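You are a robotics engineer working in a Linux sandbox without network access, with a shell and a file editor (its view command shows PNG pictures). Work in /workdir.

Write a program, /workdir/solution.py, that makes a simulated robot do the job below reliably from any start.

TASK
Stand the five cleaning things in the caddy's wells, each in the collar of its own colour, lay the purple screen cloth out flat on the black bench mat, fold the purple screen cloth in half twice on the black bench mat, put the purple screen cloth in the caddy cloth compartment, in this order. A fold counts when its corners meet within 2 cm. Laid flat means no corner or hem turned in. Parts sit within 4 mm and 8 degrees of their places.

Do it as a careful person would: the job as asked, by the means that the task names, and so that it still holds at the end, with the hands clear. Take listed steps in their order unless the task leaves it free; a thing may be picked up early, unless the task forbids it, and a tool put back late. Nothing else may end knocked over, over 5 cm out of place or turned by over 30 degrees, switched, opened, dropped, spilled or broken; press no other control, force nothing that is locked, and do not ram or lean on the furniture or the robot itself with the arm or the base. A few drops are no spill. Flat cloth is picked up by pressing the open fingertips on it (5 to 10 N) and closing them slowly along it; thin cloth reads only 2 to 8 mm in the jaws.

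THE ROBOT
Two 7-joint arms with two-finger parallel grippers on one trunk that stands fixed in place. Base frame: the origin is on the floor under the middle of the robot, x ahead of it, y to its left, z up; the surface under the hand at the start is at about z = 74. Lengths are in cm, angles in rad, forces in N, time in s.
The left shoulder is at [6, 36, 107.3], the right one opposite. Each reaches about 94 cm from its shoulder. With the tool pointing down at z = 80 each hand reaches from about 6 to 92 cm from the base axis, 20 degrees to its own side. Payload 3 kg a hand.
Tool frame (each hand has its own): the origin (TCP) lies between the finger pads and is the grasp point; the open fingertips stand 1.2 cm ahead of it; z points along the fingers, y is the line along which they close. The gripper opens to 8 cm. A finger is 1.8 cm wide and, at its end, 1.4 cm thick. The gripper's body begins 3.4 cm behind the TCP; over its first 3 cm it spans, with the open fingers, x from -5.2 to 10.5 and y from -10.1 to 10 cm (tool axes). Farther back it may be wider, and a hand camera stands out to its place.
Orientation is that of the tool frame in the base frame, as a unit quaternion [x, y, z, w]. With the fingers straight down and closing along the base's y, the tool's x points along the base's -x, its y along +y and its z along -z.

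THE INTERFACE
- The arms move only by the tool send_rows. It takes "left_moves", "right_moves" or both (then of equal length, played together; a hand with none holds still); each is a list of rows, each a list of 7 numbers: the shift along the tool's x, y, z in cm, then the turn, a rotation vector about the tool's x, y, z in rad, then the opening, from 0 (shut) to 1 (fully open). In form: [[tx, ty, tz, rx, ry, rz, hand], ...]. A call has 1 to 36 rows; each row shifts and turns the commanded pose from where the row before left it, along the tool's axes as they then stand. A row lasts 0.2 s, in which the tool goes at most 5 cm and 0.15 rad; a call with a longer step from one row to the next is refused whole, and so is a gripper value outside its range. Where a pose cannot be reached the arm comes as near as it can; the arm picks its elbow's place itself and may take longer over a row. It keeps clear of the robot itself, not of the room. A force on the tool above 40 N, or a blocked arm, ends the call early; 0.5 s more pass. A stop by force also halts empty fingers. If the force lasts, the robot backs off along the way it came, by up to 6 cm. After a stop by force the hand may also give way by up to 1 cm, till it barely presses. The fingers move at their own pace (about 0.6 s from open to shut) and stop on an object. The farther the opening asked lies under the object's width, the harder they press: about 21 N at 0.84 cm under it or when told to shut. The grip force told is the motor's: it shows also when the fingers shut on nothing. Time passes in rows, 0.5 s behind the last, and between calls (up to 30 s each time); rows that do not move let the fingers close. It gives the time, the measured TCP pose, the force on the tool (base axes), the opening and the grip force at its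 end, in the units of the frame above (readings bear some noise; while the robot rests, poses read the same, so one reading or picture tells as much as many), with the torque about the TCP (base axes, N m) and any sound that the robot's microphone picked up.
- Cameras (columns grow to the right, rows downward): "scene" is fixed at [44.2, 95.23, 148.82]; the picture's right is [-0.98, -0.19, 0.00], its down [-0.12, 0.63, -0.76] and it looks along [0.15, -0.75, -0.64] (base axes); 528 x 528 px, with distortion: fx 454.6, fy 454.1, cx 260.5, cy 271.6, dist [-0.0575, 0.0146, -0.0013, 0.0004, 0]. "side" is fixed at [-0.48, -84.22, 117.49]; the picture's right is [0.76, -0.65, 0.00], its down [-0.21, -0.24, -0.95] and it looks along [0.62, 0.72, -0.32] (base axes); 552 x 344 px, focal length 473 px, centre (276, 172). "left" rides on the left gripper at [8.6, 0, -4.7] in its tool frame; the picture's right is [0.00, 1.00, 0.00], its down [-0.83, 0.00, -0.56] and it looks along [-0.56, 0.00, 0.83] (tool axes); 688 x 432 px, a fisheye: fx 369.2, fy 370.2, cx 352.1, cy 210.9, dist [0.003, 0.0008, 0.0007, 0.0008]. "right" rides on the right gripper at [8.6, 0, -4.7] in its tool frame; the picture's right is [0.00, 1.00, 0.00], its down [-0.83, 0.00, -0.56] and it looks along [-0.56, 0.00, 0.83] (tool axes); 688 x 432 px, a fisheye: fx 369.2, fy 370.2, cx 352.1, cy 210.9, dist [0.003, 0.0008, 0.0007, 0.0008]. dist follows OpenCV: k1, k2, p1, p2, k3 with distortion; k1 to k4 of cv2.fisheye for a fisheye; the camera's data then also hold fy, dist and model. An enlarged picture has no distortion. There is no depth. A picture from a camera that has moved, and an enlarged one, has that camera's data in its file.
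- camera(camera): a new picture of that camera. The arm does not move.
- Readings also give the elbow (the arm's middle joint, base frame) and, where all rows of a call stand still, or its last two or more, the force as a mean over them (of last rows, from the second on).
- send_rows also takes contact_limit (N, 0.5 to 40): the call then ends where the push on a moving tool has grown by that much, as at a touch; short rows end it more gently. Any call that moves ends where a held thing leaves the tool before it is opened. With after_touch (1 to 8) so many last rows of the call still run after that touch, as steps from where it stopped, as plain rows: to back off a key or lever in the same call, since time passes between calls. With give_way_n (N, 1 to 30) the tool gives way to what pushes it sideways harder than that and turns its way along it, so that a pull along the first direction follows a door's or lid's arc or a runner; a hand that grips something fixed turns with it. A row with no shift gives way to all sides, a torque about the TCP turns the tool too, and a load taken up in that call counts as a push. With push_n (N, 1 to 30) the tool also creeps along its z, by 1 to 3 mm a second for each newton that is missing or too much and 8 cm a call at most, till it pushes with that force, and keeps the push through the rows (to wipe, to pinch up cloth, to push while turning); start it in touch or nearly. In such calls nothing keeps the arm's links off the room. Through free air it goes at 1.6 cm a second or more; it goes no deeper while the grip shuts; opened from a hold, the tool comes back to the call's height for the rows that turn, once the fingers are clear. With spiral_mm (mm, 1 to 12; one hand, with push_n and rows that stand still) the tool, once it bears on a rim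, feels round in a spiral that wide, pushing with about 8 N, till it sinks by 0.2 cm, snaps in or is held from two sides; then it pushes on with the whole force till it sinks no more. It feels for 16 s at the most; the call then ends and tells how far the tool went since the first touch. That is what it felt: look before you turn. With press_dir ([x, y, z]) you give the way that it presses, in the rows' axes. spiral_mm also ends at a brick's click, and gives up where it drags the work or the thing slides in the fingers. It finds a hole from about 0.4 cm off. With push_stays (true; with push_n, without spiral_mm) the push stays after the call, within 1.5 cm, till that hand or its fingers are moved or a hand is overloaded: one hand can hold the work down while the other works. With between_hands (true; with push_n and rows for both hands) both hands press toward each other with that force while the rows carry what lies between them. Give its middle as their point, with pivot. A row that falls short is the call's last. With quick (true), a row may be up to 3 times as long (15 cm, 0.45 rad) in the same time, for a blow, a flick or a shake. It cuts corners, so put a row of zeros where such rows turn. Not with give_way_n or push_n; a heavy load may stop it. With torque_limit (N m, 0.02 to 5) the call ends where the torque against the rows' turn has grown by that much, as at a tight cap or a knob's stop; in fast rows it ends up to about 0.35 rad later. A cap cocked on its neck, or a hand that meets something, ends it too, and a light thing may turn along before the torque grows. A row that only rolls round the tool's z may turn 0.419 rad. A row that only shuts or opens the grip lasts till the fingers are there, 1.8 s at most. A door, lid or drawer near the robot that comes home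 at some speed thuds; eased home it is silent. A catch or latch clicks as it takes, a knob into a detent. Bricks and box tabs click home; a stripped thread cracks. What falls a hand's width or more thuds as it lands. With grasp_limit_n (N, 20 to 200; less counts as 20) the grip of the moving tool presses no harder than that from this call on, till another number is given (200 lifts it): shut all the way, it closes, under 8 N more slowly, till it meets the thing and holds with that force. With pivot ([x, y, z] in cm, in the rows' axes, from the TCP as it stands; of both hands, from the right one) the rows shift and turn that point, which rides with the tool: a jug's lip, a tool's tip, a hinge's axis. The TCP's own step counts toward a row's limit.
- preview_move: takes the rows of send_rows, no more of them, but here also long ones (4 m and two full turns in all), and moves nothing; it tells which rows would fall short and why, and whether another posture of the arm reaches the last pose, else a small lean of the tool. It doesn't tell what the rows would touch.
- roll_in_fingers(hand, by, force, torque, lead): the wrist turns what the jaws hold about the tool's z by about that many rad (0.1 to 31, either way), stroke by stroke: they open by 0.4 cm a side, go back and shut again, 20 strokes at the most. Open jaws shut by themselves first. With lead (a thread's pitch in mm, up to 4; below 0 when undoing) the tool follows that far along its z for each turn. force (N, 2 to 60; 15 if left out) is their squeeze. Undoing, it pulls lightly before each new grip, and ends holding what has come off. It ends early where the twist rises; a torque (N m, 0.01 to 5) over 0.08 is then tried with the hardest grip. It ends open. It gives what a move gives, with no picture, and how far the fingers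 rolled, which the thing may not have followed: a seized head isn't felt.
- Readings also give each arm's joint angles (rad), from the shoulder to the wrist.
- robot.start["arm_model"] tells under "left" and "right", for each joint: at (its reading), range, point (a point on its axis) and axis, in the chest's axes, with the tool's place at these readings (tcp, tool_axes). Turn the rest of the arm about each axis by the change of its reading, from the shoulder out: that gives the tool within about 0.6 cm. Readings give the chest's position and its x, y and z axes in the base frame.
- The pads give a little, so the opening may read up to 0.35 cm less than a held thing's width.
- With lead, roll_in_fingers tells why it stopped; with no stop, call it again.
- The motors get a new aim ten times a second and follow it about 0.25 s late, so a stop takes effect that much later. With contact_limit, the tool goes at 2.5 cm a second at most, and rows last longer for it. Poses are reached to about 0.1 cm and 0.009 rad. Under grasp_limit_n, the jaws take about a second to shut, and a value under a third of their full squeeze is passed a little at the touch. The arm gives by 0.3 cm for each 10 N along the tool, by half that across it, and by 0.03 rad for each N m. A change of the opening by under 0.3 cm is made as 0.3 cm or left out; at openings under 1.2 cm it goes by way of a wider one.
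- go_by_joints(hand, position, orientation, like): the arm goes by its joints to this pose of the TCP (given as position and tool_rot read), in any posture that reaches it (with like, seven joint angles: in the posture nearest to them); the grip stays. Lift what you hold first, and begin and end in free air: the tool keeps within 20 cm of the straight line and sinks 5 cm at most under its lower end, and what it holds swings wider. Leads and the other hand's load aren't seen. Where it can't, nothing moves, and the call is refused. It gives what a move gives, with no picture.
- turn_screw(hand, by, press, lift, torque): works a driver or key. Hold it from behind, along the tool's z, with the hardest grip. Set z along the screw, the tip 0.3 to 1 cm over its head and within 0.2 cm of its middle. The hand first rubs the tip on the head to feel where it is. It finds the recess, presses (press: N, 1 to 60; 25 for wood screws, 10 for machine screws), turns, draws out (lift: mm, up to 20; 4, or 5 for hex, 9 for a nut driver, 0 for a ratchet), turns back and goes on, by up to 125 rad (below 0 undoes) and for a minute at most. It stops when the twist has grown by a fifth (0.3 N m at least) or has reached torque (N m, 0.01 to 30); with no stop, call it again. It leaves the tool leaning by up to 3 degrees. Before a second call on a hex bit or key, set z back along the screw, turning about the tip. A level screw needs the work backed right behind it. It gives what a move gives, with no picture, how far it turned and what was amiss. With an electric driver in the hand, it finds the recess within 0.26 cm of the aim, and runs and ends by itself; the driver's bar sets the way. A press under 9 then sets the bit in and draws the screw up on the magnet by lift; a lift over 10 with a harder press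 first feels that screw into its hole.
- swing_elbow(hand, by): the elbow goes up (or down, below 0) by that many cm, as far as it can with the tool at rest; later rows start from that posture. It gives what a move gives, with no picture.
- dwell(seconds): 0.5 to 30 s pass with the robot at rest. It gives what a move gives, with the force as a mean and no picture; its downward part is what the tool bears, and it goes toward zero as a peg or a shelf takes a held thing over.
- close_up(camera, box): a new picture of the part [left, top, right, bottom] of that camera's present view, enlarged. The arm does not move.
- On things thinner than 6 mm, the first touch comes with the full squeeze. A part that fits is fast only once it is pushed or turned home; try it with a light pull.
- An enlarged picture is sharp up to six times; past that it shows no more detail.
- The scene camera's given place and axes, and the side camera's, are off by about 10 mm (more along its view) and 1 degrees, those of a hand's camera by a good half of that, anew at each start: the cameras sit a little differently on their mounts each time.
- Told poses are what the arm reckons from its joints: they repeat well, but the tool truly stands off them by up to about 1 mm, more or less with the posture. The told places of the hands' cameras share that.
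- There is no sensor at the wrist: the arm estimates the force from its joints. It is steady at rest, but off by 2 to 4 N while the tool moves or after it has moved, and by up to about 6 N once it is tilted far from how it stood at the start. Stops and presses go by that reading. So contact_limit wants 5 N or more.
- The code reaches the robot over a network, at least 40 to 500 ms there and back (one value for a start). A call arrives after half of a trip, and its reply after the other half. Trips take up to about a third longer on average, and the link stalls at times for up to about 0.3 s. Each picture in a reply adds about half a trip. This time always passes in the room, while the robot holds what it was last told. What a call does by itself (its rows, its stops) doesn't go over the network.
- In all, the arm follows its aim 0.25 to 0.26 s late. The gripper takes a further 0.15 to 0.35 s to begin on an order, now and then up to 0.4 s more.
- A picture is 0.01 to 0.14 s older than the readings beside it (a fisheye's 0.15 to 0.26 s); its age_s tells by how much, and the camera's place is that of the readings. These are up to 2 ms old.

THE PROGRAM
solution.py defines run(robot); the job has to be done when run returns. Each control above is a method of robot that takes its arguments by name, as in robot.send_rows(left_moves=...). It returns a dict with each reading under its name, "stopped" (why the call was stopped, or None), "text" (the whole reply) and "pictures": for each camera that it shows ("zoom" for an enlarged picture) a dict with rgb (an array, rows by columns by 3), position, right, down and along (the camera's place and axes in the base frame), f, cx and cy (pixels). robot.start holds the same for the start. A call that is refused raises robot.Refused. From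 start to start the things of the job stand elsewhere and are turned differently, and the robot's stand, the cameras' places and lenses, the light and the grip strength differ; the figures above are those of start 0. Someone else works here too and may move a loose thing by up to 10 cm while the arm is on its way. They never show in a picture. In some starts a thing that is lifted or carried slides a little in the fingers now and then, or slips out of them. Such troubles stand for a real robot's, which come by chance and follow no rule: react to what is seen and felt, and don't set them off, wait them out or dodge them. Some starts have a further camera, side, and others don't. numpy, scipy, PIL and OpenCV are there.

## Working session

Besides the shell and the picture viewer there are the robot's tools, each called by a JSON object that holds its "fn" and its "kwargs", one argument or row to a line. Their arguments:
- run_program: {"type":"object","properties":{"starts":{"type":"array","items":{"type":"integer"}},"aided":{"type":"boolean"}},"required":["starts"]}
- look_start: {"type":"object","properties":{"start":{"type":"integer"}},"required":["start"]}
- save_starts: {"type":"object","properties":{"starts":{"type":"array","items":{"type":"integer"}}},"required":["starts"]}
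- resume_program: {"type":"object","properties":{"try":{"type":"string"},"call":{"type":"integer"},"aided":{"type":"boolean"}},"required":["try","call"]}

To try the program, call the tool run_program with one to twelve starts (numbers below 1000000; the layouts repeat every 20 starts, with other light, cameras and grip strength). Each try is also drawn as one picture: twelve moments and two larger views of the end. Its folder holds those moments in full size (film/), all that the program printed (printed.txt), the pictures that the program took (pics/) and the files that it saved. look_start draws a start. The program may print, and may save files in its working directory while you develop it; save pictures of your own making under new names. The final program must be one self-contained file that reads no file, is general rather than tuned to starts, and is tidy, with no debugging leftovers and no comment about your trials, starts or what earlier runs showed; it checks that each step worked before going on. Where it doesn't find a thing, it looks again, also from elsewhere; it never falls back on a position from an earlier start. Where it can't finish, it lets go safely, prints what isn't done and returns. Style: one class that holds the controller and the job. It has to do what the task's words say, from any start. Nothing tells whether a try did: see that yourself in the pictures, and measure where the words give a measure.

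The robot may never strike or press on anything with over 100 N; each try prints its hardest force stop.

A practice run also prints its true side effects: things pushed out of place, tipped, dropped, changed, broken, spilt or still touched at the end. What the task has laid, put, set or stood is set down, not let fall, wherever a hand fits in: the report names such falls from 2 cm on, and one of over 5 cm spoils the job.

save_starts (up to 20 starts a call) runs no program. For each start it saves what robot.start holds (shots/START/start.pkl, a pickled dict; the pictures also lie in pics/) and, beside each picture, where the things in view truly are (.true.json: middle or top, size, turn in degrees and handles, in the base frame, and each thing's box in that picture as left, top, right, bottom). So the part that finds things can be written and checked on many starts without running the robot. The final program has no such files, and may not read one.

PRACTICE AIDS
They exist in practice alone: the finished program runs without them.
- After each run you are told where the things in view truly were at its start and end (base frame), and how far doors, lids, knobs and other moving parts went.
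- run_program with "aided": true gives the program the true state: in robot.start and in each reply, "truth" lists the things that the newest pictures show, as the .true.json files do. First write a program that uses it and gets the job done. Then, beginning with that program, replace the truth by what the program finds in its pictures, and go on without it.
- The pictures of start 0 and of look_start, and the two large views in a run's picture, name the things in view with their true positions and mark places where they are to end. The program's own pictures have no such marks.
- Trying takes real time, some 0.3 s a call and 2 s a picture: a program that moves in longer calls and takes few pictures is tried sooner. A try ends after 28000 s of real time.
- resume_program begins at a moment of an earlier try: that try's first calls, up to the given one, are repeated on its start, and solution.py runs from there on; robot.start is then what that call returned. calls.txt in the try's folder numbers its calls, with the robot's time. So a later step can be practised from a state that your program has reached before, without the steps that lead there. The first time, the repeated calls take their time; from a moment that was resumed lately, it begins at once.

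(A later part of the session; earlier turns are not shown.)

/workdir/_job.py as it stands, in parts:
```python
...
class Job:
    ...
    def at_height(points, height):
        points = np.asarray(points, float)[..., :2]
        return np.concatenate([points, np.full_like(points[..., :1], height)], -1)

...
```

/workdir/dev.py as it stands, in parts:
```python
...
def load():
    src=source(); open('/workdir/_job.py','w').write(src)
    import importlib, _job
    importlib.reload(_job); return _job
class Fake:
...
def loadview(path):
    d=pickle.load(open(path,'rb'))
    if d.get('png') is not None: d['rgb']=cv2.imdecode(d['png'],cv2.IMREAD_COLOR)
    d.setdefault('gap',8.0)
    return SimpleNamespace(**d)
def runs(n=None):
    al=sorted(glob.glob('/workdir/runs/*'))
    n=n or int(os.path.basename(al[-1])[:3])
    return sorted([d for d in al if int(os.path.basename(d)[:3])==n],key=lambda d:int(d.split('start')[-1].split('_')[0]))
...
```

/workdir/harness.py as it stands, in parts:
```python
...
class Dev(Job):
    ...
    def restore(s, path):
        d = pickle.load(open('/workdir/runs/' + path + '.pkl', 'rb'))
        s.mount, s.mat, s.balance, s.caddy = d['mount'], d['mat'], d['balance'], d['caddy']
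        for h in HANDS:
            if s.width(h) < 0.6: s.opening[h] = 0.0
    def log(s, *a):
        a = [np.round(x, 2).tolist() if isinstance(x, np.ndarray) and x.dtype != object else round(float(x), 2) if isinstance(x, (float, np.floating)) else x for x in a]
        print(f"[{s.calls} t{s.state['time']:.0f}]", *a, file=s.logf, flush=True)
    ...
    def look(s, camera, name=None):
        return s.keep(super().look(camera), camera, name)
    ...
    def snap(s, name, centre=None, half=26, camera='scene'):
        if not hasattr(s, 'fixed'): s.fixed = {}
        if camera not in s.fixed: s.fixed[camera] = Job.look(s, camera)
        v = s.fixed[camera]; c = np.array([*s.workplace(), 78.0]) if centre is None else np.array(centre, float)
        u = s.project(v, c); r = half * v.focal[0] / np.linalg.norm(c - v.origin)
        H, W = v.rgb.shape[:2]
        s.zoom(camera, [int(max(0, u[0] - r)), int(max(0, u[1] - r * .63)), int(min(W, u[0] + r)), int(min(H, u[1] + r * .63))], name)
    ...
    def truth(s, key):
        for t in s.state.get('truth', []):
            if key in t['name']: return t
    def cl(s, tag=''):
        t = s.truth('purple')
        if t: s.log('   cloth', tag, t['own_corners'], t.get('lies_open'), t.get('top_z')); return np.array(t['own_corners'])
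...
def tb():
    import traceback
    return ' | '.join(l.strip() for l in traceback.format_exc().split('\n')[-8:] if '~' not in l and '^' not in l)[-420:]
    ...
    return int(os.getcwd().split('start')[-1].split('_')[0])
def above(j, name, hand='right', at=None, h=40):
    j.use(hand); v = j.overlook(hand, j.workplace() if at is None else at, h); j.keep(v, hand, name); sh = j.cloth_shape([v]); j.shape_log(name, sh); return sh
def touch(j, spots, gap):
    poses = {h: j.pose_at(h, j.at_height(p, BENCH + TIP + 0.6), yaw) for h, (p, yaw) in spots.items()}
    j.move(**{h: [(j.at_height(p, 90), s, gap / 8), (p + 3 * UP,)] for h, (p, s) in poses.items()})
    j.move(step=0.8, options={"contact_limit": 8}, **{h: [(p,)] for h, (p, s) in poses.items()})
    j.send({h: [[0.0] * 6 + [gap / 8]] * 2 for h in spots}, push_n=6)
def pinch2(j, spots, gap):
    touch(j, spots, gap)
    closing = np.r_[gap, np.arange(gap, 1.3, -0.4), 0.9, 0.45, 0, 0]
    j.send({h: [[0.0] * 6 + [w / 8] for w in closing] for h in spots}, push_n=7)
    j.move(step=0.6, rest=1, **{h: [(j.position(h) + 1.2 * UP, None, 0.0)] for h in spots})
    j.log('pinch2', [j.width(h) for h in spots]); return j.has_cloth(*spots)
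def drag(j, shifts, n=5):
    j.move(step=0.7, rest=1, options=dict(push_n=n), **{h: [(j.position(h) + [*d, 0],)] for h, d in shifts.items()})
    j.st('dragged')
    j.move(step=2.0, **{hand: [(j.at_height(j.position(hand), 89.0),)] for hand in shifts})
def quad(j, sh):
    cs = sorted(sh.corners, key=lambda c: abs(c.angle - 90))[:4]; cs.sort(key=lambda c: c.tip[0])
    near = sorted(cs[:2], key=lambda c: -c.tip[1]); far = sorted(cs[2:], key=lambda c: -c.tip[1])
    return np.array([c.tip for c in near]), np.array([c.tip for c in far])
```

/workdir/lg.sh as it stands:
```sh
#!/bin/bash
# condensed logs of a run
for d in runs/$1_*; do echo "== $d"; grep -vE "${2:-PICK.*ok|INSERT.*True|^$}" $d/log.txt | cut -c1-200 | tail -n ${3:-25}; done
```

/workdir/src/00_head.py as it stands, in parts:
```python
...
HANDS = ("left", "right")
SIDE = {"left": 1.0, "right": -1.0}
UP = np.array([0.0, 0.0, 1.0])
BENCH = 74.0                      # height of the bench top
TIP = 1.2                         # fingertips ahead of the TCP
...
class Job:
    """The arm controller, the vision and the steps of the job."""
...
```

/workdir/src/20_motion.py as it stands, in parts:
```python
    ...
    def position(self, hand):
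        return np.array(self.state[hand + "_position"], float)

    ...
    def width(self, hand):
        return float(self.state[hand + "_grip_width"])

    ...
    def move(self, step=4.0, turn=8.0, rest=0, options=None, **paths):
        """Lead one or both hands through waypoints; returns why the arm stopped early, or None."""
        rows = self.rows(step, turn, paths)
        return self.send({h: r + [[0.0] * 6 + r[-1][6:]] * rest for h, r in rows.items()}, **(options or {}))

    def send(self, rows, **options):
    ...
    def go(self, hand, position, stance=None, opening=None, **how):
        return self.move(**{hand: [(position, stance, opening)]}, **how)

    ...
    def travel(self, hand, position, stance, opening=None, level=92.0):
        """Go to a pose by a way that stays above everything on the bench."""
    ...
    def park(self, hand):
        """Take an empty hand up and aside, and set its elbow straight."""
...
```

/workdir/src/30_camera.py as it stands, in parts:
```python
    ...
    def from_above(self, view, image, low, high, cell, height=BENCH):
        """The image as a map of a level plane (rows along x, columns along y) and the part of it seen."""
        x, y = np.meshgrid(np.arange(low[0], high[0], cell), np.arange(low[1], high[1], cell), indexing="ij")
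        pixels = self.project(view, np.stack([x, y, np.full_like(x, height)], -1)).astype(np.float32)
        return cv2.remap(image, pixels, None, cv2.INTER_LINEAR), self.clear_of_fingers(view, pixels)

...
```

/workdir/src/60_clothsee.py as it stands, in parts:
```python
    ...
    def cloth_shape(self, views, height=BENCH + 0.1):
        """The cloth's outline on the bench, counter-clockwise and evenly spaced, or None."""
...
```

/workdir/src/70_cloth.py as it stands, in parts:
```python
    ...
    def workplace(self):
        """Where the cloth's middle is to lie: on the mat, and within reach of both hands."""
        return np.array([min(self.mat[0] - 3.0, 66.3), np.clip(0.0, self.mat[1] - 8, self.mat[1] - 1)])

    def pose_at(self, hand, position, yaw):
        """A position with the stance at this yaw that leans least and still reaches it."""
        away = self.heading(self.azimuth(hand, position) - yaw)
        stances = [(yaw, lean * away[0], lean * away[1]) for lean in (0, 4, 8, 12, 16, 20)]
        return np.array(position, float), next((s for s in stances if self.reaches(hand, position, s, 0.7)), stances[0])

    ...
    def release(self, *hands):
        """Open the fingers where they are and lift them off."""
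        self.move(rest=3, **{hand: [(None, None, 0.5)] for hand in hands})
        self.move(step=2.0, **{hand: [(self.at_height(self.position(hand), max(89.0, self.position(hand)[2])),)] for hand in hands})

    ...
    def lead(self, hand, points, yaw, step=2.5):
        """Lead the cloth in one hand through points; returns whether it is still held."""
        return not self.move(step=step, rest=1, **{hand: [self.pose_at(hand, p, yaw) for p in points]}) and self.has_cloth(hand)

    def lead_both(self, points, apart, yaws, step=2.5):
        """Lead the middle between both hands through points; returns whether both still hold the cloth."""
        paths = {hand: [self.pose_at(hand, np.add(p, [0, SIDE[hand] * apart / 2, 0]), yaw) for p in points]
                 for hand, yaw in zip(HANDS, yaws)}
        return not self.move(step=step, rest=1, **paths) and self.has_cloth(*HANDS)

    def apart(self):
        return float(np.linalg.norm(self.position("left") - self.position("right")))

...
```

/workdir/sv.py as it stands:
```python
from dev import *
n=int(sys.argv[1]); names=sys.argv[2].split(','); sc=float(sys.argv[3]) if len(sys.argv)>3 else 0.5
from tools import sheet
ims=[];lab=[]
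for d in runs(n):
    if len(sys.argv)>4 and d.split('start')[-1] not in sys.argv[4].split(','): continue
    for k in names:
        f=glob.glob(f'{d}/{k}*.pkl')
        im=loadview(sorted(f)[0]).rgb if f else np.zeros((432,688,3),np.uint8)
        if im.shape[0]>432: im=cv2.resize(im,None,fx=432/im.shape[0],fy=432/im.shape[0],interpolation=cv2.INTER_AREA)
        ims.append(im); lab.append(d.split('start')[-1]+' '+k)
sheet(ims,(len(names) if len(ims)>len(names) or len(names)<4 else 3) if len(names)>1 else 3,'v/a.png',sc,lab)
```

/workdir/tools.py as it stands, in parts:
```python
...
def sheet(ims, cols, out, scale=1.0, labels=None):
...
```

View /workdir/v/a.png

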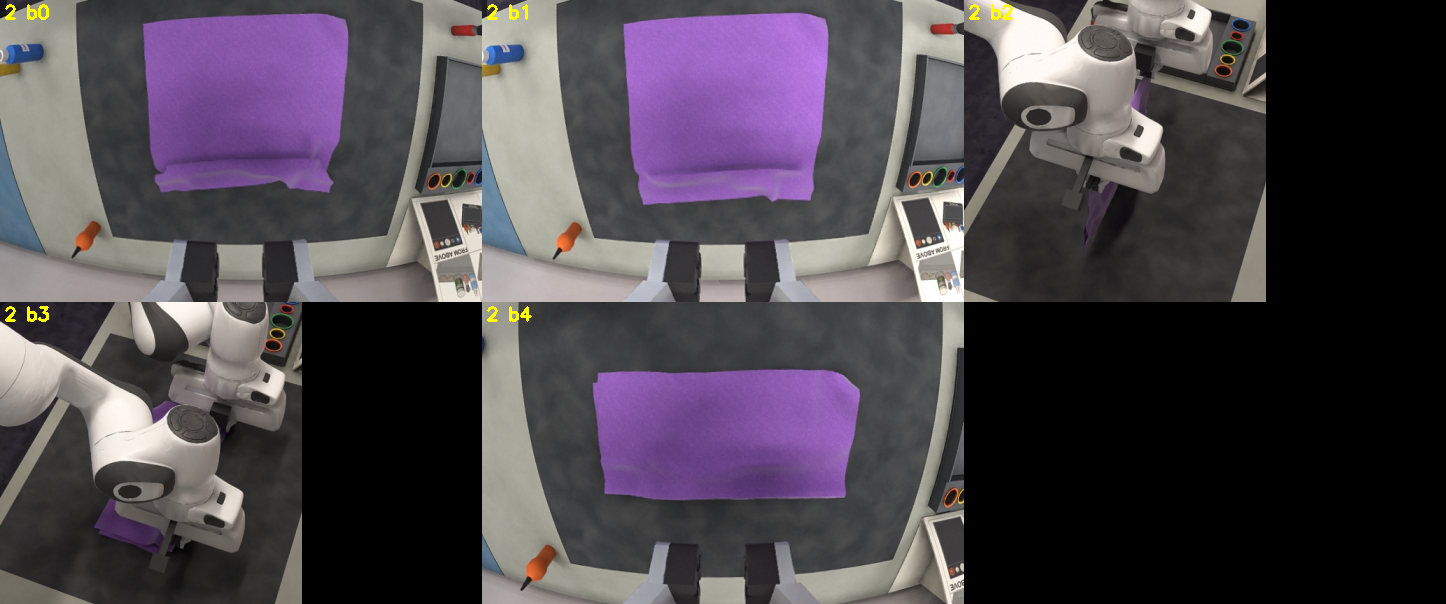

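```bash
cd /workdir && cat > tv.py <<'E'
# top-down maps of saved views: tv.py RUN names [starts] [px per cm] [half]
from dev import *
from tools import sheet
J=load(); n=int(sys.argv[1]); names=sys.argv[2].split(','); k=float(sys.argv[4]) if len(sys.argv)>4 else 9; half=float(sys.argv[5]) if len(sys.argv)>5 else 20
ims=[];lab=[]
for d in runs(n):
    st=d.split('start')[-1]
    if len(sys.argv)>3 and sys.argv[3]!='-' and st not in sys.argv[3].split(','): continue
    for nm in names:
        for f in sorted(glob.glob(f'{d}/{nm}.pkl')):
            v=loadview(f); j=J.Job(Fake(0)); j.mount,j.mat,j.balance=v.mount,v.mat,v.balance
            sh=j.cloth_shape([v]); c=(sh.points.min(0)+sh.points.max(0))/2 if sh else j.workplace()
            im,seen=j.from_above(v,v.rgb,c-half,c+half,1/k,74.1); im=np.ascontiguousarray(im[::-1,::-1])
            m=np.percentile(im[...,2],90); im=np.clip(im*(225/max(m,1)),0,255).astype(np.uint8)
            for t in v.state.get('truth',[]):
                if 'purple' in t['name']:
                    for p in t['own_corners']:
                        u=((c+half-np.array(p[:2]))*k-1)[::-1]; cv2.circle(im,tuple(int(round(a)) for a in u),3,(0,255,0),1)
            ims.append(im); lab.append(st+' '+os.path.basename(f)[:-4])
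sheet(ims,max(1,min(len(ims),int(1500/(2*half*k)))),'v/a.png',1.0,lab)
E
python3 tv.py 17 b0,b1,b4 - 12
```

```text
(no output)
```

View /workdir/v/a.png

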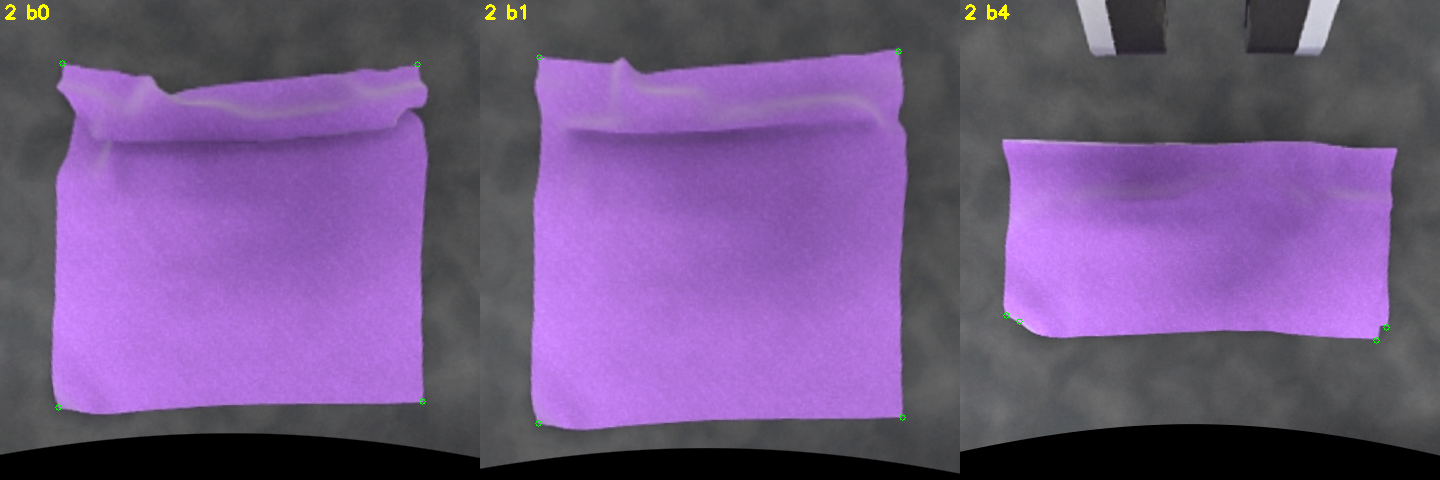

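```bash
cd /workdir
cat > exp3.py <<'E'
def run(robot):
    j = Dev(robot); j.restore('015_start2/a6')
    try:
        x, y = j.workplace(); yaws = (-90, 90); ap = j.apart() - 0.6
        e = j.mat[0] - 25.5
        j.lead_both([[e + 10, y, 110.0], [e + 30, y, 110.0], [e + 30, y, 105.0], [e + 26, y, 100.0], [e + 6, y, 81.0], [e - 3, y, 77.5]], ap, yaws, 2.0)
        j.snap('b0', [e + 10, y, 76]); j.cl('b0')
        j.release(*HANDS)
        sh = above(j, 'b1', at=[e + 14, y])
        cs = sorted(sh.corners, key=lambda c: -c.tip[0])[:2]; far = [c.tip for c in sorted(cs, key=lambda c: -c.tip[1])]
        touch(j, {h: (f + [-2, -SIDE[h] * 3], yaw) for h, f, yaw in zip(HANDS, far, yaws)}, 0)
        drag(j, {h: [e + 37.5 - f[0], 0] for h, f in zip(HANDS, far)})
        sh = above(j, 'b2', at=[e + 21, y])
        j.snap('b3', [e + 21, y, 75])
    except Exception as e:
        j.log(tb())
    j.log('END')
E
python3 dev.py exp3.py
```

```text
(no output)
```

{"fn": "resume_program", "kwargs": {
  "try": "015_start2",
  "call": 59,
  "aided": true
}}

```text
start 2: the program ran to its end; ended at 174 s after 19 calls; force stops 0; side effects: none; picture: runs/018_start2/film.png
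truly, at the start (base frame, cm): blue screen spray middle [50.7, -37.6, 79.5], turned -101.0 degrees; red screen brush middle [47.1, 37.7, 78.5], turned -71.0 degrees; green polish jar middle [51.1, 57.5, 76.9], turned -166.0 degrees; yellow swab tube middle [52.6, -44.4, 78.0], turned 46.0 degrees; orange dust blower middle [86.7, -31.6, 79.2], turned -87.0 degrees; purple screen cloth middle [60.8, -35.6, 76.1], its own corners [[55.7, -24.7, 75.7], [60.4, -33.3, 74.1], [66.3, -41.8, 74.1], [66.5, -28.1, 74.2]], 23% lying open; black bench mat top [66.4, 1.0, 74.0], turned -90.0 degrees; caddy cloth compartment top [62.6, 43.5, 74.5], turned 90.0 degrees; screen care caddy middle [65.2, 43.5, 75.5], turned -90.0 degrees
truly, at the end (base frame, cm): blue screen spray middle [50.7, -37.6, 79.5], turned -101.0 degrees; red screen brush middle [47.1, 37.7, 78.5], turned -71.0 degrees; green polish jar middle [51.1, 57.5, 76.9], turned -166.0 degrees; yellow swab tube middle [52.6, -44.4, 78.0], turned 46.0 degrees; orange dust blower middle [86.7, -31.6, 79.2], turned -87.0 degrees; purple screen cloth middle [62.6, 0.3, 74.1], its own corners [[78.6, -14.8, 74.1], [47.0, -15.1, 74.1], [47.1, 16.0, 74.1], [78.1, 15.4, 75.5]], 100% lying open; black bench mat top [66.4, 1.0, 74.0], turned -90.0 degrees; caddy cloth compartment top [62.6, 43.5, 74.5], turned 90.0 degrees; screen care caddy middle [65.2, 43.5, 75.5], turned -90.0 degrees; grey replacement remote middle [53.7, 65.5, 74.9], turned 2.0 degrees
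```

```bash
cd /workdir && ./lg.sh 018 zzz && python3 tv.py 18 b1,b2 - 12 22
```

```text
== runs/018_start2
[4 t141]    cloth b0 [[64.0, -14.9, 74.1], [38.8, -14.6, 74.9], [38.8, 15.3, 74.9], [63.4, 15.5, 75.7]] 0.81 77.8
[10 t153] b1 area 723 [([40.5, -15.4], 88, 0.5), ([63.8, -15.2], 93, 1.0), ([63.9, 16.2], 97, 1.2), ([40.5, 15.4], 91, 0.9)]
[10 t153]    cloth  [[63.9, -14.9, 74.1], [39.7, -14.9, 65.9], [39.8, 15.5, 65.9], [63.3, 15.4, 75.7]] 0.74 75.7
[14 t165] dragged l [76.61, 13.11, 75.38] 0.0 [-0.5, 0.1, 2.3] r [76.5, -12.17, 75.34] 0.0 [-4.0, -0.3, 4.7]
[18 t174] b2 area 998 [([46.9, -15.4], 97, 1.3), ([78.7, -15.0], 89, 0.8), ([79.1, 16.2], 86, 1.0), ([47.1, 16.3], 89, 0.9)]
[18 t174]    cloth  [[78.6, -14.8, 74.1], [47.0, -15.1, 74.1], [47.1, 16.0, 74.1], [78.1, 15.4, 75.5]] 1.0 75.5
[19 t174] END
```

View /workdir/v/a.png

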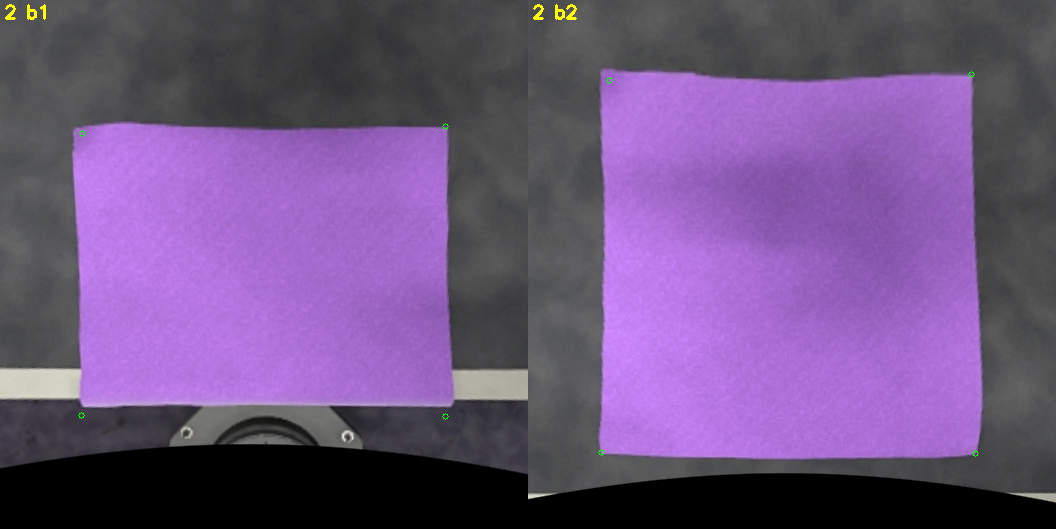

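```bash
cd /workdir
tail -1 runs/018_start2/calls.txt; cat > exp3.py <<'E'
def run(robot):
    j = Dev(robot); j.restore('015_start2/a6')
    try:
        x, y = j.workplace(); yaws = (-90, 90)
        sh = above(j, 'b0'); near, far = quad(j, sh)
        touch(j, {'left': (far[0] + [-2.5, -2.5], -45)}, 0); drag(j, {'left': [2.5, 2.5]}, 8)
        sh = above(j, 'b1'); near, far = quad(j, sh)
        mid = (near + far) / 2 - [0.35, 0]
        pinch2(j, {h: (m + [0, -SIDE[h] * 2], yaw) for h, m, yaw in zip(HANDS, mid, yaws)}, 5)
        x0, y0 = mid.mean(0); ap = j.apart()
        j.lead_both([[x0, y0, 93.0], [x0 - 7, y0, 93.0]], ap, yaws, 1.5); j.cl('hang')
        j.lead_both([[x0 - 7, y0, 90.5], [x0 + 2, y0, 81], [x0 + 6, y0, 76]], ap, yaws, 1.5); j.cl('laid')
        j.release(*HANDS)
        sh = above(j, 'b2', 'left', h=30)
        lo, hi = np.percentile(sh.points, [8, 92], axis=0); c = (lo + hi) / 2; j.log(c)
        pinch2(j, {'left': (c + [-1, -0.4], 0)}, 7.5); j.cl('pinched'); j.snap('b3', [*c, 76], 18)
        j.lead('left', [[*c, 93.0], [c[0], c[1] - 7, 93]], 0, 1.5); j.cl('hang'); j.snap('b4', [*c, 85], 18)
        j.lead('left', [[c[0], c[1] - 7, 90.5], [c[0], c[1] + 2, 81], [c[0], c[1] + 7, 76.2]], 0, 1.5); j.cl('laid')
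        j.release('left')
        sh = above(j, 'b5', 'left', c, h=30)
    except Exception as e:
        j.log(tb())
    j.log('END')
E
python3 dev.py exp3.py
```

```text
78 173.7 s close_up
```

{"fn": "resume_program", "kwargs": {
  "try": "018_start2",
  "call": 78,
  "aided": true
}}

```text
start 2: the program ran to its end; ended at 175 s after 2 calls; force stops 0; side effects: none; picture: runs/019_start2/film.png
truly, at the start (base frame, cm): blue screen spray middle [50.7, -37.6, 79.5], turned -101.0 degrees; red screen brush middle [47.1, 37.7, 78.5], turned -71.0 degrees; green polish jar middle [51.1, 57.5, 76.9], turned -166.0 degrees; yellow swab tube middle [52.6, -44.4, 78.0], turned 46.0 degrees; orange dust blower middle [86.7, -31.6, 79.2], turned -87.0 degrees; purple screen cloth middle [60.8, -35.6, 76.1], its own corners [[55.7, -24.7, 75.7], [60.4, -33.3, 74.1], [66.3, -41.8, 74.1], [66.5, -28.1, 74.2]], 23% lying open; black bench mat top [66.4, 1.0, 74.0], turned -90.0 degrees; caddy cloth compartment top [62.6, 43.5, 74.5], turned 90.0 degrees; screen care caddy middle [65.2, 43.5, 75.5], turned -90.0 degrees
truly, at the end (base frame, cm): blue screen spray middle [50.7, -37.6, 79.5], turned -101.0 degrees; red screen brush middle [47.1, 37.7, 78.5], turned -71.0 degrees; green polish jar middle [51.1, 57.5, 76.9], turned -166.0 degrees; yellow swab tube middle [52.6, -44.4, 78.0], turned 46.0 degrees; orange dust blower middle [86.7, -31.6, 79.2], turned -87.0 degrees; purple screen cloth middle [62.6, 0.3, 74.1], its own corners [[78.6, -14.8, 74.1], [47.0, -15.1, 74.1], [47.1, 16.0, 74.1], [78.1, 15.4, 75.5]], 100% lying open; black bench mat top [66.4, 1.0, 74.0], turned -90.0 degrees; caddy cloth compartment top [62.6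, 43.5, 74.5], turned 90.0 degrees; screen care caddy middle [65.2, 43.5, 75.5], turned -90.0 degrees; grey replacement remote middle [53.7, 65.5, 74.9], turned 2.0 degrees
```

```bash
cd /workdir && ./lg.sh 019 zzz && python3 sv.py 19 b1,b2,b3,b4,b5 0.7
```

```text
== runs/019_start2
[2 t175] b0 area 986 [([78.7, -15.0], 90, 0.5), ([79.1, 16.0], 88, 1.0)]
[2 t175]    cloth  [[78.6, -14.8, 74.1], [47.0, -15.1, 74.1], [47.1, 16.0, 74.1], [78.1, 15.4, 75.5]] 1.0 75.5
[2 t175] Traceback (most recent call last): | File "solution.py", line 1180, in run | touch(j, {'left': (far[0] + [-2.5, -2.5], -45)}, 0); drag(j, {'left': [2.5, 2.5]}, 8) | IndexError: index 0 is out
[2 t175] END
```

View /workdir/v/a.png

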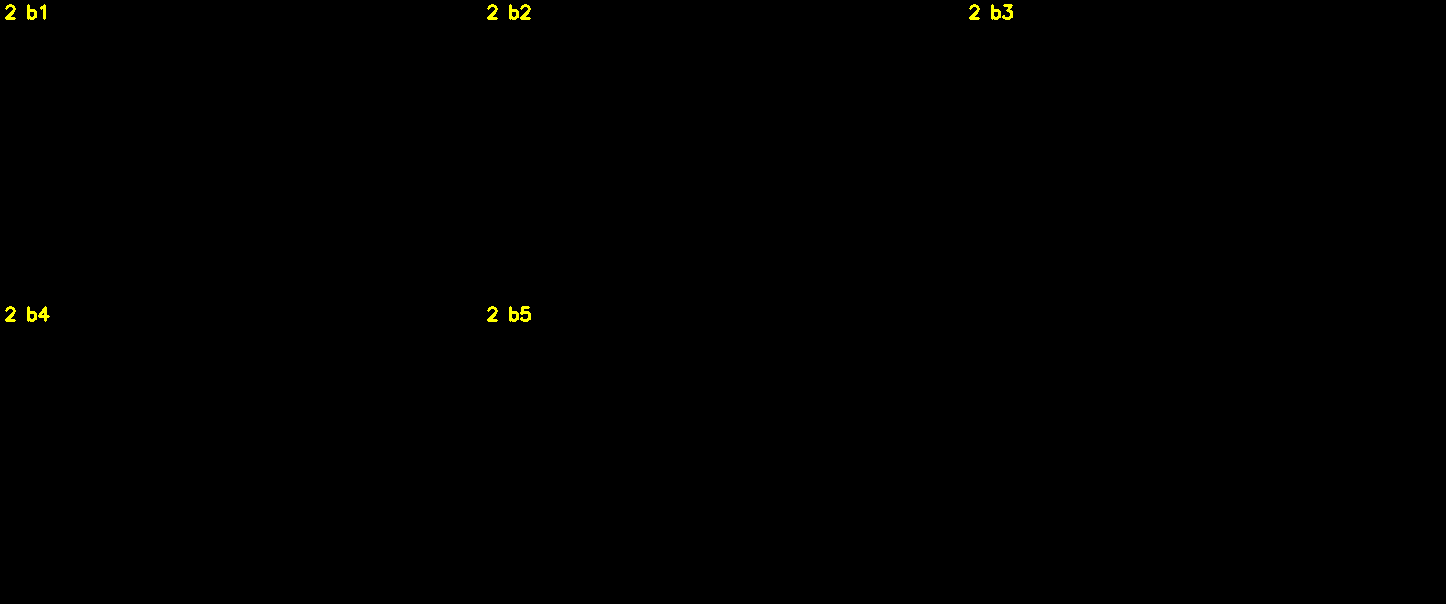

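```bash
cd /workdir && sed -i 's/at=None, h=40)/at=None, h=46)/' harness.py && python3 dev.py exp3.py
```

```text
(no output)
```

{"fn": "resume_program", "kwargs": {
  "try": "018_start2",
  "call": 78,
  "aided": true
}}

```text
start 2: the program ran to its end; ended at 252 s after 37 calls; force stops 0; side effects: none; picture: runs/020_start2/film.png
truly, at the start (base frame, cm): blue screen spray middle [50.7, -37.6, 79.5], turned -101.0 degrees; red screen brush middle [47.1, 37.7, 78.5], turned -71.0 degrees; green polish jar middle [51.1, 57.5, 76.9], turned -166.0 degrees; yellow swab tube middle [52.6, -44.4, 78.0], turned 46.0 degrees; orange dust blower middle [86.7, -31.6, 79.2], turned -87.0 degrees; purple screen cloth middle [60.8, -35.6, 76.1], its own corners [[55.7, -24.7, 75.7], [60.4, -33.3, 74.1], [66.3, -41.8, 74.1], [66.5, -28.1, 74.2]], 23% lying open; black bench mat top [66.4, 1.0, 74.0], turned -90.0 degrees; caddy cloth compartment top [62.6, 43.5, 74.5], turned 90.0 degrees; screen care caddy middle [65.2, 43.5, 75.5], turned -90.0 degrees
truly, at the end (base frame, cm): blue screen spray middle [50.7, -37.6, 79.5], turned -101.0 degrees; red screen brush middle [47.1, 37.7, 78.5], turned -71.0 degrees; green polish jar middle [51.1, 57.5, 76.9], turned -166.0 degrees; yellow swab tube middle [52.6, -44.4, 78.0], turned 46.0 degrees; orange dust blower middle [86.7, -31.6, 79.2], turned -87.0 degrees; purple screen cloth middle [66.1, 1.8, 75.3], its own corners [[65.0, -11.7, 74.1], [59.8, -4.3, 74.1], [59.0, -1.2, 74.1], [61.6, 8.3, 74.2]], 25% lying open; black bench mat top [66.4, 1.0, 74.0], turned -90.0 degrees; caddy cloth compartment top [62.6, 43.5, 74.5], turned 90.0 degrees
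```

```bash
cd /workdir && ./lg.sh 020 zzz && python3 sv.py 20 b1,b2,b3,b4,b5 0.7
```

```text
== runs/020_start2
[2 t175] b0 area 999 [([46.8, -15.4], 99, 1.5), ([78.7, -15.0], 89, 0.7), ([78.8, 16.1], 93, 1.0), ([47.0, 16.3], 88, 1.0)]
[2 t175]    cloth  [[78.6, -14.8, 74.1], [47.0, -15.1, 74.1], [47.1, 16.0, 74.1], [78.1, 15.4, 75.5]] 1.0 75.5
[6 t185] dragged l [78.86, 15.98, 75.38] 0.0 [0.6, -2.4, 6.9] r [61.01, 0.04, 112.29] 1.6 [-1.7, 0.8, -1.3]
[11 t193] b1 area 1000 [([48.7, -13.3], 100, 1.6), ([80.1, -13.8], 91, 0.6), ([81.4, 17.9], 87, 1.0), ([49.2, 18.0], 91, 1.0)]
[11 t193]    cloth  [[79.9, -13.7, 74.1], [48.8, -13.0, 74.1], [49.2, 17.8, 74.1], [80.3, 17.2, 75.5]] 1.0 75.5
[16 t205] pinch2 [0.19, 0.19]
[17 t209]    cloth hang [[59.1, -13.6, 77.5], [58.0, -13.5, 77.6], [57.6, 17.8, 77.5], [59.9, 16.7, 78.0]] 0.08 93.2
[18 t213]    cloth laid [[59.0, -13.7, 74.1], [57.4, -13.3, 74.1], [56.9, 17.8, 74.1], [60.4, 16.3, 74.1]] 0.49 76.7
[23 t223] b2 area 522 [([57.4, -14.3], 88, 1.8), ([72.7, -15.1], 76, 1.1), ([72.3, 19.3], 68, 1.8), ([57.0, 18.3], 91, 1.1)]
[23 t223]    cloth  [[59.0, -13.7, 74.1], [57.4, -13.3, 74.1], [56.9, 17.7, 74.1], [60.4, 16.3, 74.1]] 0.51 77.1
[23 t223] [64.89, 1.95]
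[28 t238] pinch2 [0.26]
[28 t238]    cloth pinched [[59.0, -13.5, 74.1], [56.8, -10.2, 74.1], [56.8, 14.2, 74.1], [60.7, 16.0, 74.1]] 0.45 77.4
[31 t243]    cloth hang [[64.4, -12.4, 74.1], [59.2, -5.8, 78.7], [59.3, -2.3, 78.4], [60.1, 7.6, 75.1]] 0.21 93.1
[33 t247]    cloth laid [[65.0, -11.7, 74.1], [59.6, -3.4, 74.8], [59.0, -1.1, 74.1], [61.6, 8.7, 74.6]] 0.24 78.2
[37 t252] b5 area 256 [([59.9, -4.4], 78, 2.6), ([65.0, -12.0], 92, 0.9), ([69.9, -12.3], 111, 1.7), ([57.0, 10.0], 78, 1.8)]
[37 t252]    cloth  [[65.0, -11.7, 74.1], [59.8, -4.3, 74.1], [59.0, -1.2, 74.1], [61.6, 8.3, 74.2]] 0.25 78.3
[37 t252] END
```

```bash
cd /workdir
cat > exp4.py <<'E'
def trial(j, p, yaw, gap, n, slide=0.0, dz=0.4, roll=0):
    h = 'left'
    pos, st = j.pose_at(h, j.at_height(p, BENCH + TIP + 0.6), yaw); st = (st[0], st[1], roll)
    j.move(left=[(j.at_height(pos, 80), st, gap / 8), (pos,)], step=2)
    j.send({h: [[0.0] * 6 + [gap / 8]] * 4}, push_n=n); c0 = j.cl('before') if 0 else np.array(j.truth('purple')['own_corners'])
    ws = np.r_[gap, np.arange(gap, 1.3, -dz), 0.9, 0.45, 0, 0]
    d = -np.diff(np.r_[gap, ws]) / 2 * slide
    j.send({h: [[0.0, float(dd), 0, 0, 0, 0, w / 8] for w, dd in zip(ws, d)]}, push_n=n)
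    z = j.position(h)[2]
    j.go(h, j.position(h) + 1.5 * UP, opening=0.0, step=0.6, rest=1); w = j.width(h)
    c1 = np.array(j.truth('purple')['own_corners'])
    j.log('trial', p, yaw, gap, n, slide, 'w', w, 'z', z, 'moved', np.round((c1 - c0)[:, :2], 1))
    j.go(h, j.position(h) - 1.3 * UP, step=0.6)
    j.send({h: [[0.0, -float(dd), 0, 0, 0, 0, w / 8] for w, dd in zip(ws[::-1], d[::-1])]}, push_n=5)
    j.go(h, j.at_height(j.position(h), 80), step=2)
def run(robot):
    j = Dev(robot); j.restore('015_start2/a6')
    try:
        j.travel('left', np.array([62, 2, 90.]), (0, 0), 0.5)
        trial(j, [61.5, 2], 0, 4, 7)
        trial(j, [61.5, -8], 0, 4, 15)
        trial(j, [61.5, 11], 0, 4, 28)
        trial(j, [61.5, 2], 0, 4, 3)
        j.cl()
        trial(j, [59.5, -6], -90, 7, 7, 1.0)
        trial(j, [59.5, 10], -90, 7, 7, 0.0)
        trial(j, [59.5, 2], -90, 7, 7, 1.0, roll=-4)
        sh = above(j, 'b5', 'left', h=34)
    except Exception as e:
        j.log(tb())
    j.log('END')
E
python3 dev.py exp4.py
```

```text
(no output)
```

{"fn": "resume_program", "kwargs": {
  "try": "020_start2",
  "call": 101,
  "aided": true
}}

```text
start 2: the program ran to its end; ended at 377 s after 52 calls; force stops 0; side effects: none; picture: runs/021_start2/film.png
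truly, at the start (base frame, cm): blue screen spray middle [50.7, -37.6, 79.5], turned -101.0 degrees; red screen brush middle [47.1, 37.7, 78.5], turned -71.0 degrees; green polish jar middle [51.1, 57.5, 76.9], turned -166.0 degrees; yellow swab tube middle [52.6, -44.4, 78.0], turned 46.0 degrees; orange dust blower middle [86.7, -31.6, 79.2], turned -87.0 degrees; purple screen cloth middle [60.8, -35.6, 76.1], its own corners [[55.7, -24.7, 75.7], [60.4, -33.3, 74.1], [66.3, -41.8, 74.1], [66.5, -28.1, 74.2]], 23% lying open; black bench mat top [66.4, 1.0, 74.0], turned -90.0 degrees; caddy cloth compartment top [62.6, 43.5, 74.5], turned 90.0 degrees; screen care caddy middle [65.2, 43.5, 75.5], turned -90.0 degrees
truly, at the end (base frame, cm): blue screen spray middle [50.7, -37.6, 79.5], turned -101.0 degrees; red screen brush middle [47.1, 37.7, 78.5], turned -71.0 degrees; green polish jar middle [51.1, 57.5, 76.9], turned -166.0 degrees; yellow swab tube middle [52.6, -44.4, 78.0], turned 46.0 degrees; orange dust blower middle [86.7, -31.6, 79.2], turned -87.0 degrees; purple screen cloth middle [65.2, 2.2, 74.5], its own corners [[58.9, -12.5, 74.1], [56.0, -9.4, 74.1], [56.0, 14.7, 74.5], [60.4, 15.4, 74.1]], 46% lying open; black bench mat top [66.4, 1.0, 74.0], turned -90.0 degrees; caddy cloth compartment top [62.6, 43.5, 74.5], turned 90.0 degrees
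```

```bash
cd /workdir && ./lg.sh 021 zzz
```

```text
== runs/021_start2
[5 t235] trial [61.5, 2] 0 4 7 0.0 w 0.18 z 75.42 moved [[-0.2, 0.4], [-1.2, 2.0], [-1.2, -2.3], [0.1, 0.0]]
[12 t259] trial [61.5, -8] 0 4 15 0.0 w 0.18 z 75.43 moved [[0.1, 0.2], [1.7, -0.2], [0.0, 0.1], [0.0, 0.0]]
[19 t278] trial [61.5, 11] 0 4 28 0.0 w 0.19 z 75.41 moved [[0.0, 0.1], [0.0, 0.4], [-0.2, -1.8], [0.1, -0.5]]
[26 t294] trial [61.5, 2] 0 4 3 0.0 w 0.18 z 75.44 moved [[0.0, 0.0], [-0.8, 1.6], [0.1, 0.1], [0.0, 0.0]]
[29 t310]    cloth  [[59.0, -13.4, 74.1], [55.5, -10.3, 74.1], [55.2, 15.3, 74.1], [60.5, 16.1, 74.1]] 0.51 76.4
[33 t320] trial [59.5, -6] -90 7 7 1.0 w 0.3 z 75.42 moved [[0.8, 1.5], [5.9, 3.1], [0.0, -0.4], [-0.1, -0.2]]
[40 t345] trial [59.5, 10] -90 7 7 0.0 w 0.22 z 75.43 moved [[0.0, 0.0], [0.0, 0.0], [3.1, -1.3], [-0.1, -0.1]]
[47 t366] trial [59.5, 2] -90 7 7 1.0 w 0.29 z 75.5 moved [[-0.1, -0.1], [0.0, 1.3], [-0.5, -1.4], [0.0, -0.4]]
[52 t377] b5 area 472 [([55.7, -9.2], 101, 2.0), ([71.2, -14.2], 90, 1.1), ([72.4, 19.2], 78, 1.2), ([56.3, 15.0], 100, 1.6)]
[52 t377]    cloth  [[58.9, -12.5, 74.1], [56.0, -9.4, 74.1], [56.0, 14.7, 74.5], [60.4, 15.4, 74.1]] 0.46 77.0
[52 t377] END
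```

```bash
cd /workdir
python3 - <<'E'
s=open('exp4.py').read().split('def run(robot)')[0]
s=s.replace("roll=0):","roll=0, pitch=0):").replace("st = (st[0], st[1], roll)","st = (st[0], pitch, roll)")
s+='''def run(robot):
    j = Dev(robot); j.restore('015_start2/a6')
    try:
        j.park('left')
        touch(j, {'left': ([59.0, 14], -90), 'right': ([59.3, -10], 90)}, 0)
        drag(j, {'left': [3.3, 0], 'right': [2.8, 0]}); j.cl()
        sh = above(j, 'b0', 'left', [63, 2], h=28)
        hem = sh.points[(np.abs(sh.points[:, 1] - 2) < 2) & (sh.points[:, 0] < 65), 0].mean(); j.log('hem', hem)
        j.travel('left', np.array([62, 2, 90.]), (0, 0), 0.5)
        trial(j, [hem + 0.6, 2], 0, 4, 7); j.cl()
        trial(j, [hem - 0.1, 2], 0, 4, 7); j.cl()
        trial(j, [hem + 0.6, 2], 0, 5, 7, pitch=10); j.cl()
        sh = above(j, 'b5', 'left', [63, 2], h=28)
    except Exception as e:
        j.log(tb())
    j.log('END')
'''
open('exp4.py','w').write(s)
E
python3 dev.py exp4.py
```

```text
(no output)
```

{"fn": "resume_program", "kwargs": {
  "try": "020_start2",
  "call": 101,
  "aided": true
}}

```text
start 2: the program ran to its end; ended at 316 s after 33 calls; force stops 0; side effects: none; picture: runs/022_start2/film.png
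truly, at the start (base frame, cm): blue screen spray middle [50.7, -37.6, 79.5], turned -101.0 degrees; red screen brush middle [47.1, 37.7, 78.5], turned -71.0 degrees; green polish jar middle [51.1, 57.5, 76.9], turned -166.0 degrees; yellow swab tube middle [52.6, -44.4, 78.0], turned 46.0 degrees; orange dust blower middle [86.7, -31.6, 79.2], turned -87.0 degrees; purple screen cloth middle [60.8, -35.6, 76.1], its own corners [[55.7, -24.7, 75.7], [60.4, -33.3, 74.1], [66.3, -41.8, 74.1], [66.5, -28.1, 74.2]], 23% lying open; black bench mat top [66.4, 1.0, 74.0], turned -90.0 degrees; caddy cloth compartment top [62.6, 43.5, 74.5], turned 90.0 degrees; screen care caddy middle [65.2, 43.5, 75.5], turned -90.0 degrees
truly, at the end (base frame, cm): blue screen spray middle [50.7, -37.6, 79.5], turned -101.0 degrees; red screen brush middle [47.1, 37.7, 78.5], turned -71.0 degrees; green polish jar middle [51.1, 57.5, 76.9], turned -166.0 degrees; yellow swab tube middle [52.6, -44.4, 78.0], turned 46.0 degrees; orange dust blower middle [86.7, -31.6, 79.2], turned -87.0 degrees; purple screen cloth middle [66.3, 1.9, 74.3], its own corners [[59.5, -13.2, 74.1], [57.1, -11.1, 74.1], [57.7, 15.7, 74.1], [61.8, 16.0, 74.1]], 50% lying open; black bench mat top [66.4, 1.0, 74.0], turned -90.0 degrees; caddy cloth compartment top [62.6, 43.5, 74.5], turned 90.0 degrees
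```

```bash
cd /workdir && ./lg.sh 022 zzz; python3 tv.py 22 b0,b5 - 16 19
```

```text
== runs/022_start2
[5 t235] dragged l [62.26, 14.0, 75.43] 0.0 [-0.7, -0.9, 5.5] r [62.17, -9.97, 75.41] 0.0 [-4.2, 0.2, 5.0]
[6 t237]    cloth  [[60.1, -13.6, 74.1], [59.2, -13.6, 74.1], [59.6, 17.8, 74.1], [62.6, 16.4, 74.1]] 0.5 76.5
[9 t243] b0 area 537 [([59.1, -14.1], 95, 1.4), ([75.7, -15.6], 74, 1.5), ([76.2, 18.2], 76, 1.3), ([59.6, 18.2], 93, 1.5)]
[9 t243]    cloth  [[60.1, -13.6, 74.1], [59.2, -13.6, 74.1], [59.6, 17.8, 74.1], [62.6, 16.4, 74.1]] 0.5 76.5
[9 t243] hem 58.73
[14 t258] trial [np.float64(59.33320370585833), 2] 0 4 7 0.0 w 0.22 z 75.42 moved [[-0.7, 0.6], [-1.4, 2.1], [-1.5, -2.0], [-0.7, -0.4]]
[17 t264]    cloth  [[59.5, -13.2, 74.1], [58.2, -12.5, 74.1], [58.1, 15.7, 74.1], [61.9, 16.0, 74.1]] 0.49 77.2
[21 t277] trial [np.float64(58.63320370585833), 2] 0 4 7 0.0 w 0.22 z 75.39 moved [[0.0, 0.0], [-0.6, 0.9], [-0.2, 0.0], [-0.1, -0.1]]
[24 t292]    cloth  [[59.5, -13.2, 74.1], [57.6, -11.7, 74.1], [58.0, 15.7, 74.1], [61.8, 16.0, 74.1]] 0.5 77.2
[28 t302] trial [np.float64(59.33320370585833), 2] 0 5 7 0.0 w 0.19 z 75.49 moved [[0.0, 0.0], [-0.5, 0.6], [-0.3, 0.0], [0.0, 0.0]]
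[31 t314]    cloth  [[59.5, -13.2, 74.1], [57.1, -11.1, 74.1], [57.7, 15.7, 74.1], [61.8, 16.0, 74.1]] 0.5 77.0
[33 t316] b5 area 510 [([57.2, -11.0], 121, 2.4), ([72.6, -15.2], 80, 0.9), ([74.7, 18.0], 81, 1.2), ([57.8, 15.7], 102, 1.9)]
[33 t316]    cloth  [[59.5, -13.2, 74.1], [57.1, -11.1, 74.1], [57.7, 15.7, 74.1], [61.8, 16.0, 74.1]] 0.5 77.0
[33 t316] END
```

View /workdir/v/a.png

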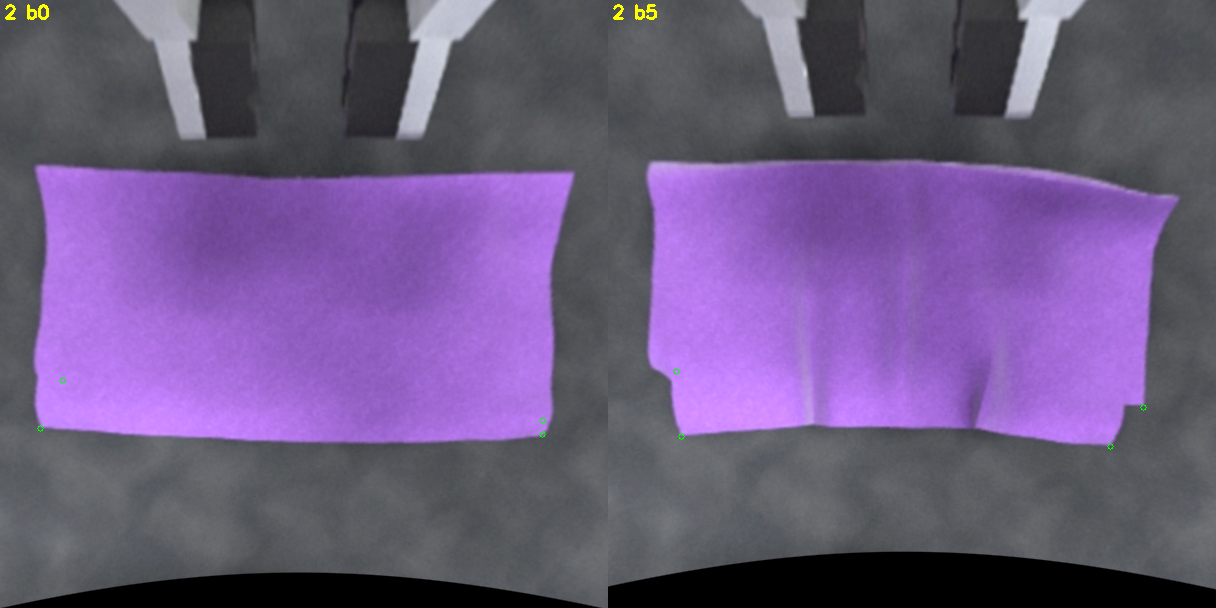

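```bash
cd /workdir
cat > exp3.py <<'E'
def run(robot):
    j = Dev(robot); j.restore('015_start2/a6')
    try:
        j.park('right')
        j.travel('left', np.array([70, 12, 81.]), (0, 25), 1.0); j.look('left', 'b0')
        j.travel('left', np.array([75, 22, 81.]), (-80, 25), 1.0); j.look('left', 'b1')
    except Exception as e:
        j.log(tb())
E
python3 dev.py exp3.py; grep -h "cloth" runs/013_*/log.txt | tail -12 | cut -c1-150
```

```text
[48 t104]    cloth  [[73.7, 19.7, 74.8], [77.4, 11.6, 74.1], [73.4, 24.0, 75.9], [61.9, 21.0, 75.5]] 0.24 79.2
[48 t108]    cloth  [[59.9, 2.5, 74.1], [51.9, -17.9, 76.1], [72.4, -0.2, 75.0], [53.5, 20.4, 74.1]] 0.63 77.8
[55 t134]    cloth  [[48.3, -18.1, 84.2], [46.2, -11.5, 108.0], [53.0, -13.8, 84.1], [45.5, -1.7, 74.1]] 0.17 109.8
[62 t149]    cloth  [[59.1, -17.2, 74.1], [77.7, -14.0, 74.1], [57.1, -14.0, 74.1], [45.2, -3.9, 74.1]] 0.41 79.1
[48 t103]    cloth  [[57.2, 0.4, 75.3], [51.7, -19.3, 75.7], [73.1, -0.8, 74.6], [54.6, 19.3, 74.1]] 0.66 79.2
[55 t128]    cloth  [[49.9, -12.9, 86.7], [46.7, -12.3, 107.7], [46.6, -14.3, 85.1], [42.4, -3.3, 74.1]] 0.17 111.2
[62 t142]    cloth  [[55.0, -17.0, 74.5], [78.9, -15.6, 74.1], [57.7, -15.7, 74.1], [40.7, -6.8, 73.7]] 0.56 77.2
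[48 t116]    cloth  [[70.1, -3.3, 74.1], [52.0, -17.9, 76.1], [67.3, 5.2, 75.5], [54.4, 21.1, 74.1]] 0.48 77.8
[55 t144]    cloth  [[39.1, -9.9, 83.0], [46.5, -9.5, 108.1], [49.0, -1.5, 82.8], [49.7, -3.6, 74.1]] 0.13 109.8
[62 t160]    cloth  [[50.5, -22.7, 74.2], [77.5, -11.3, 74.1], [59.4, -7.4, 74.1], [49.8, -3.6, 74.1]] 0.45 77.8
```

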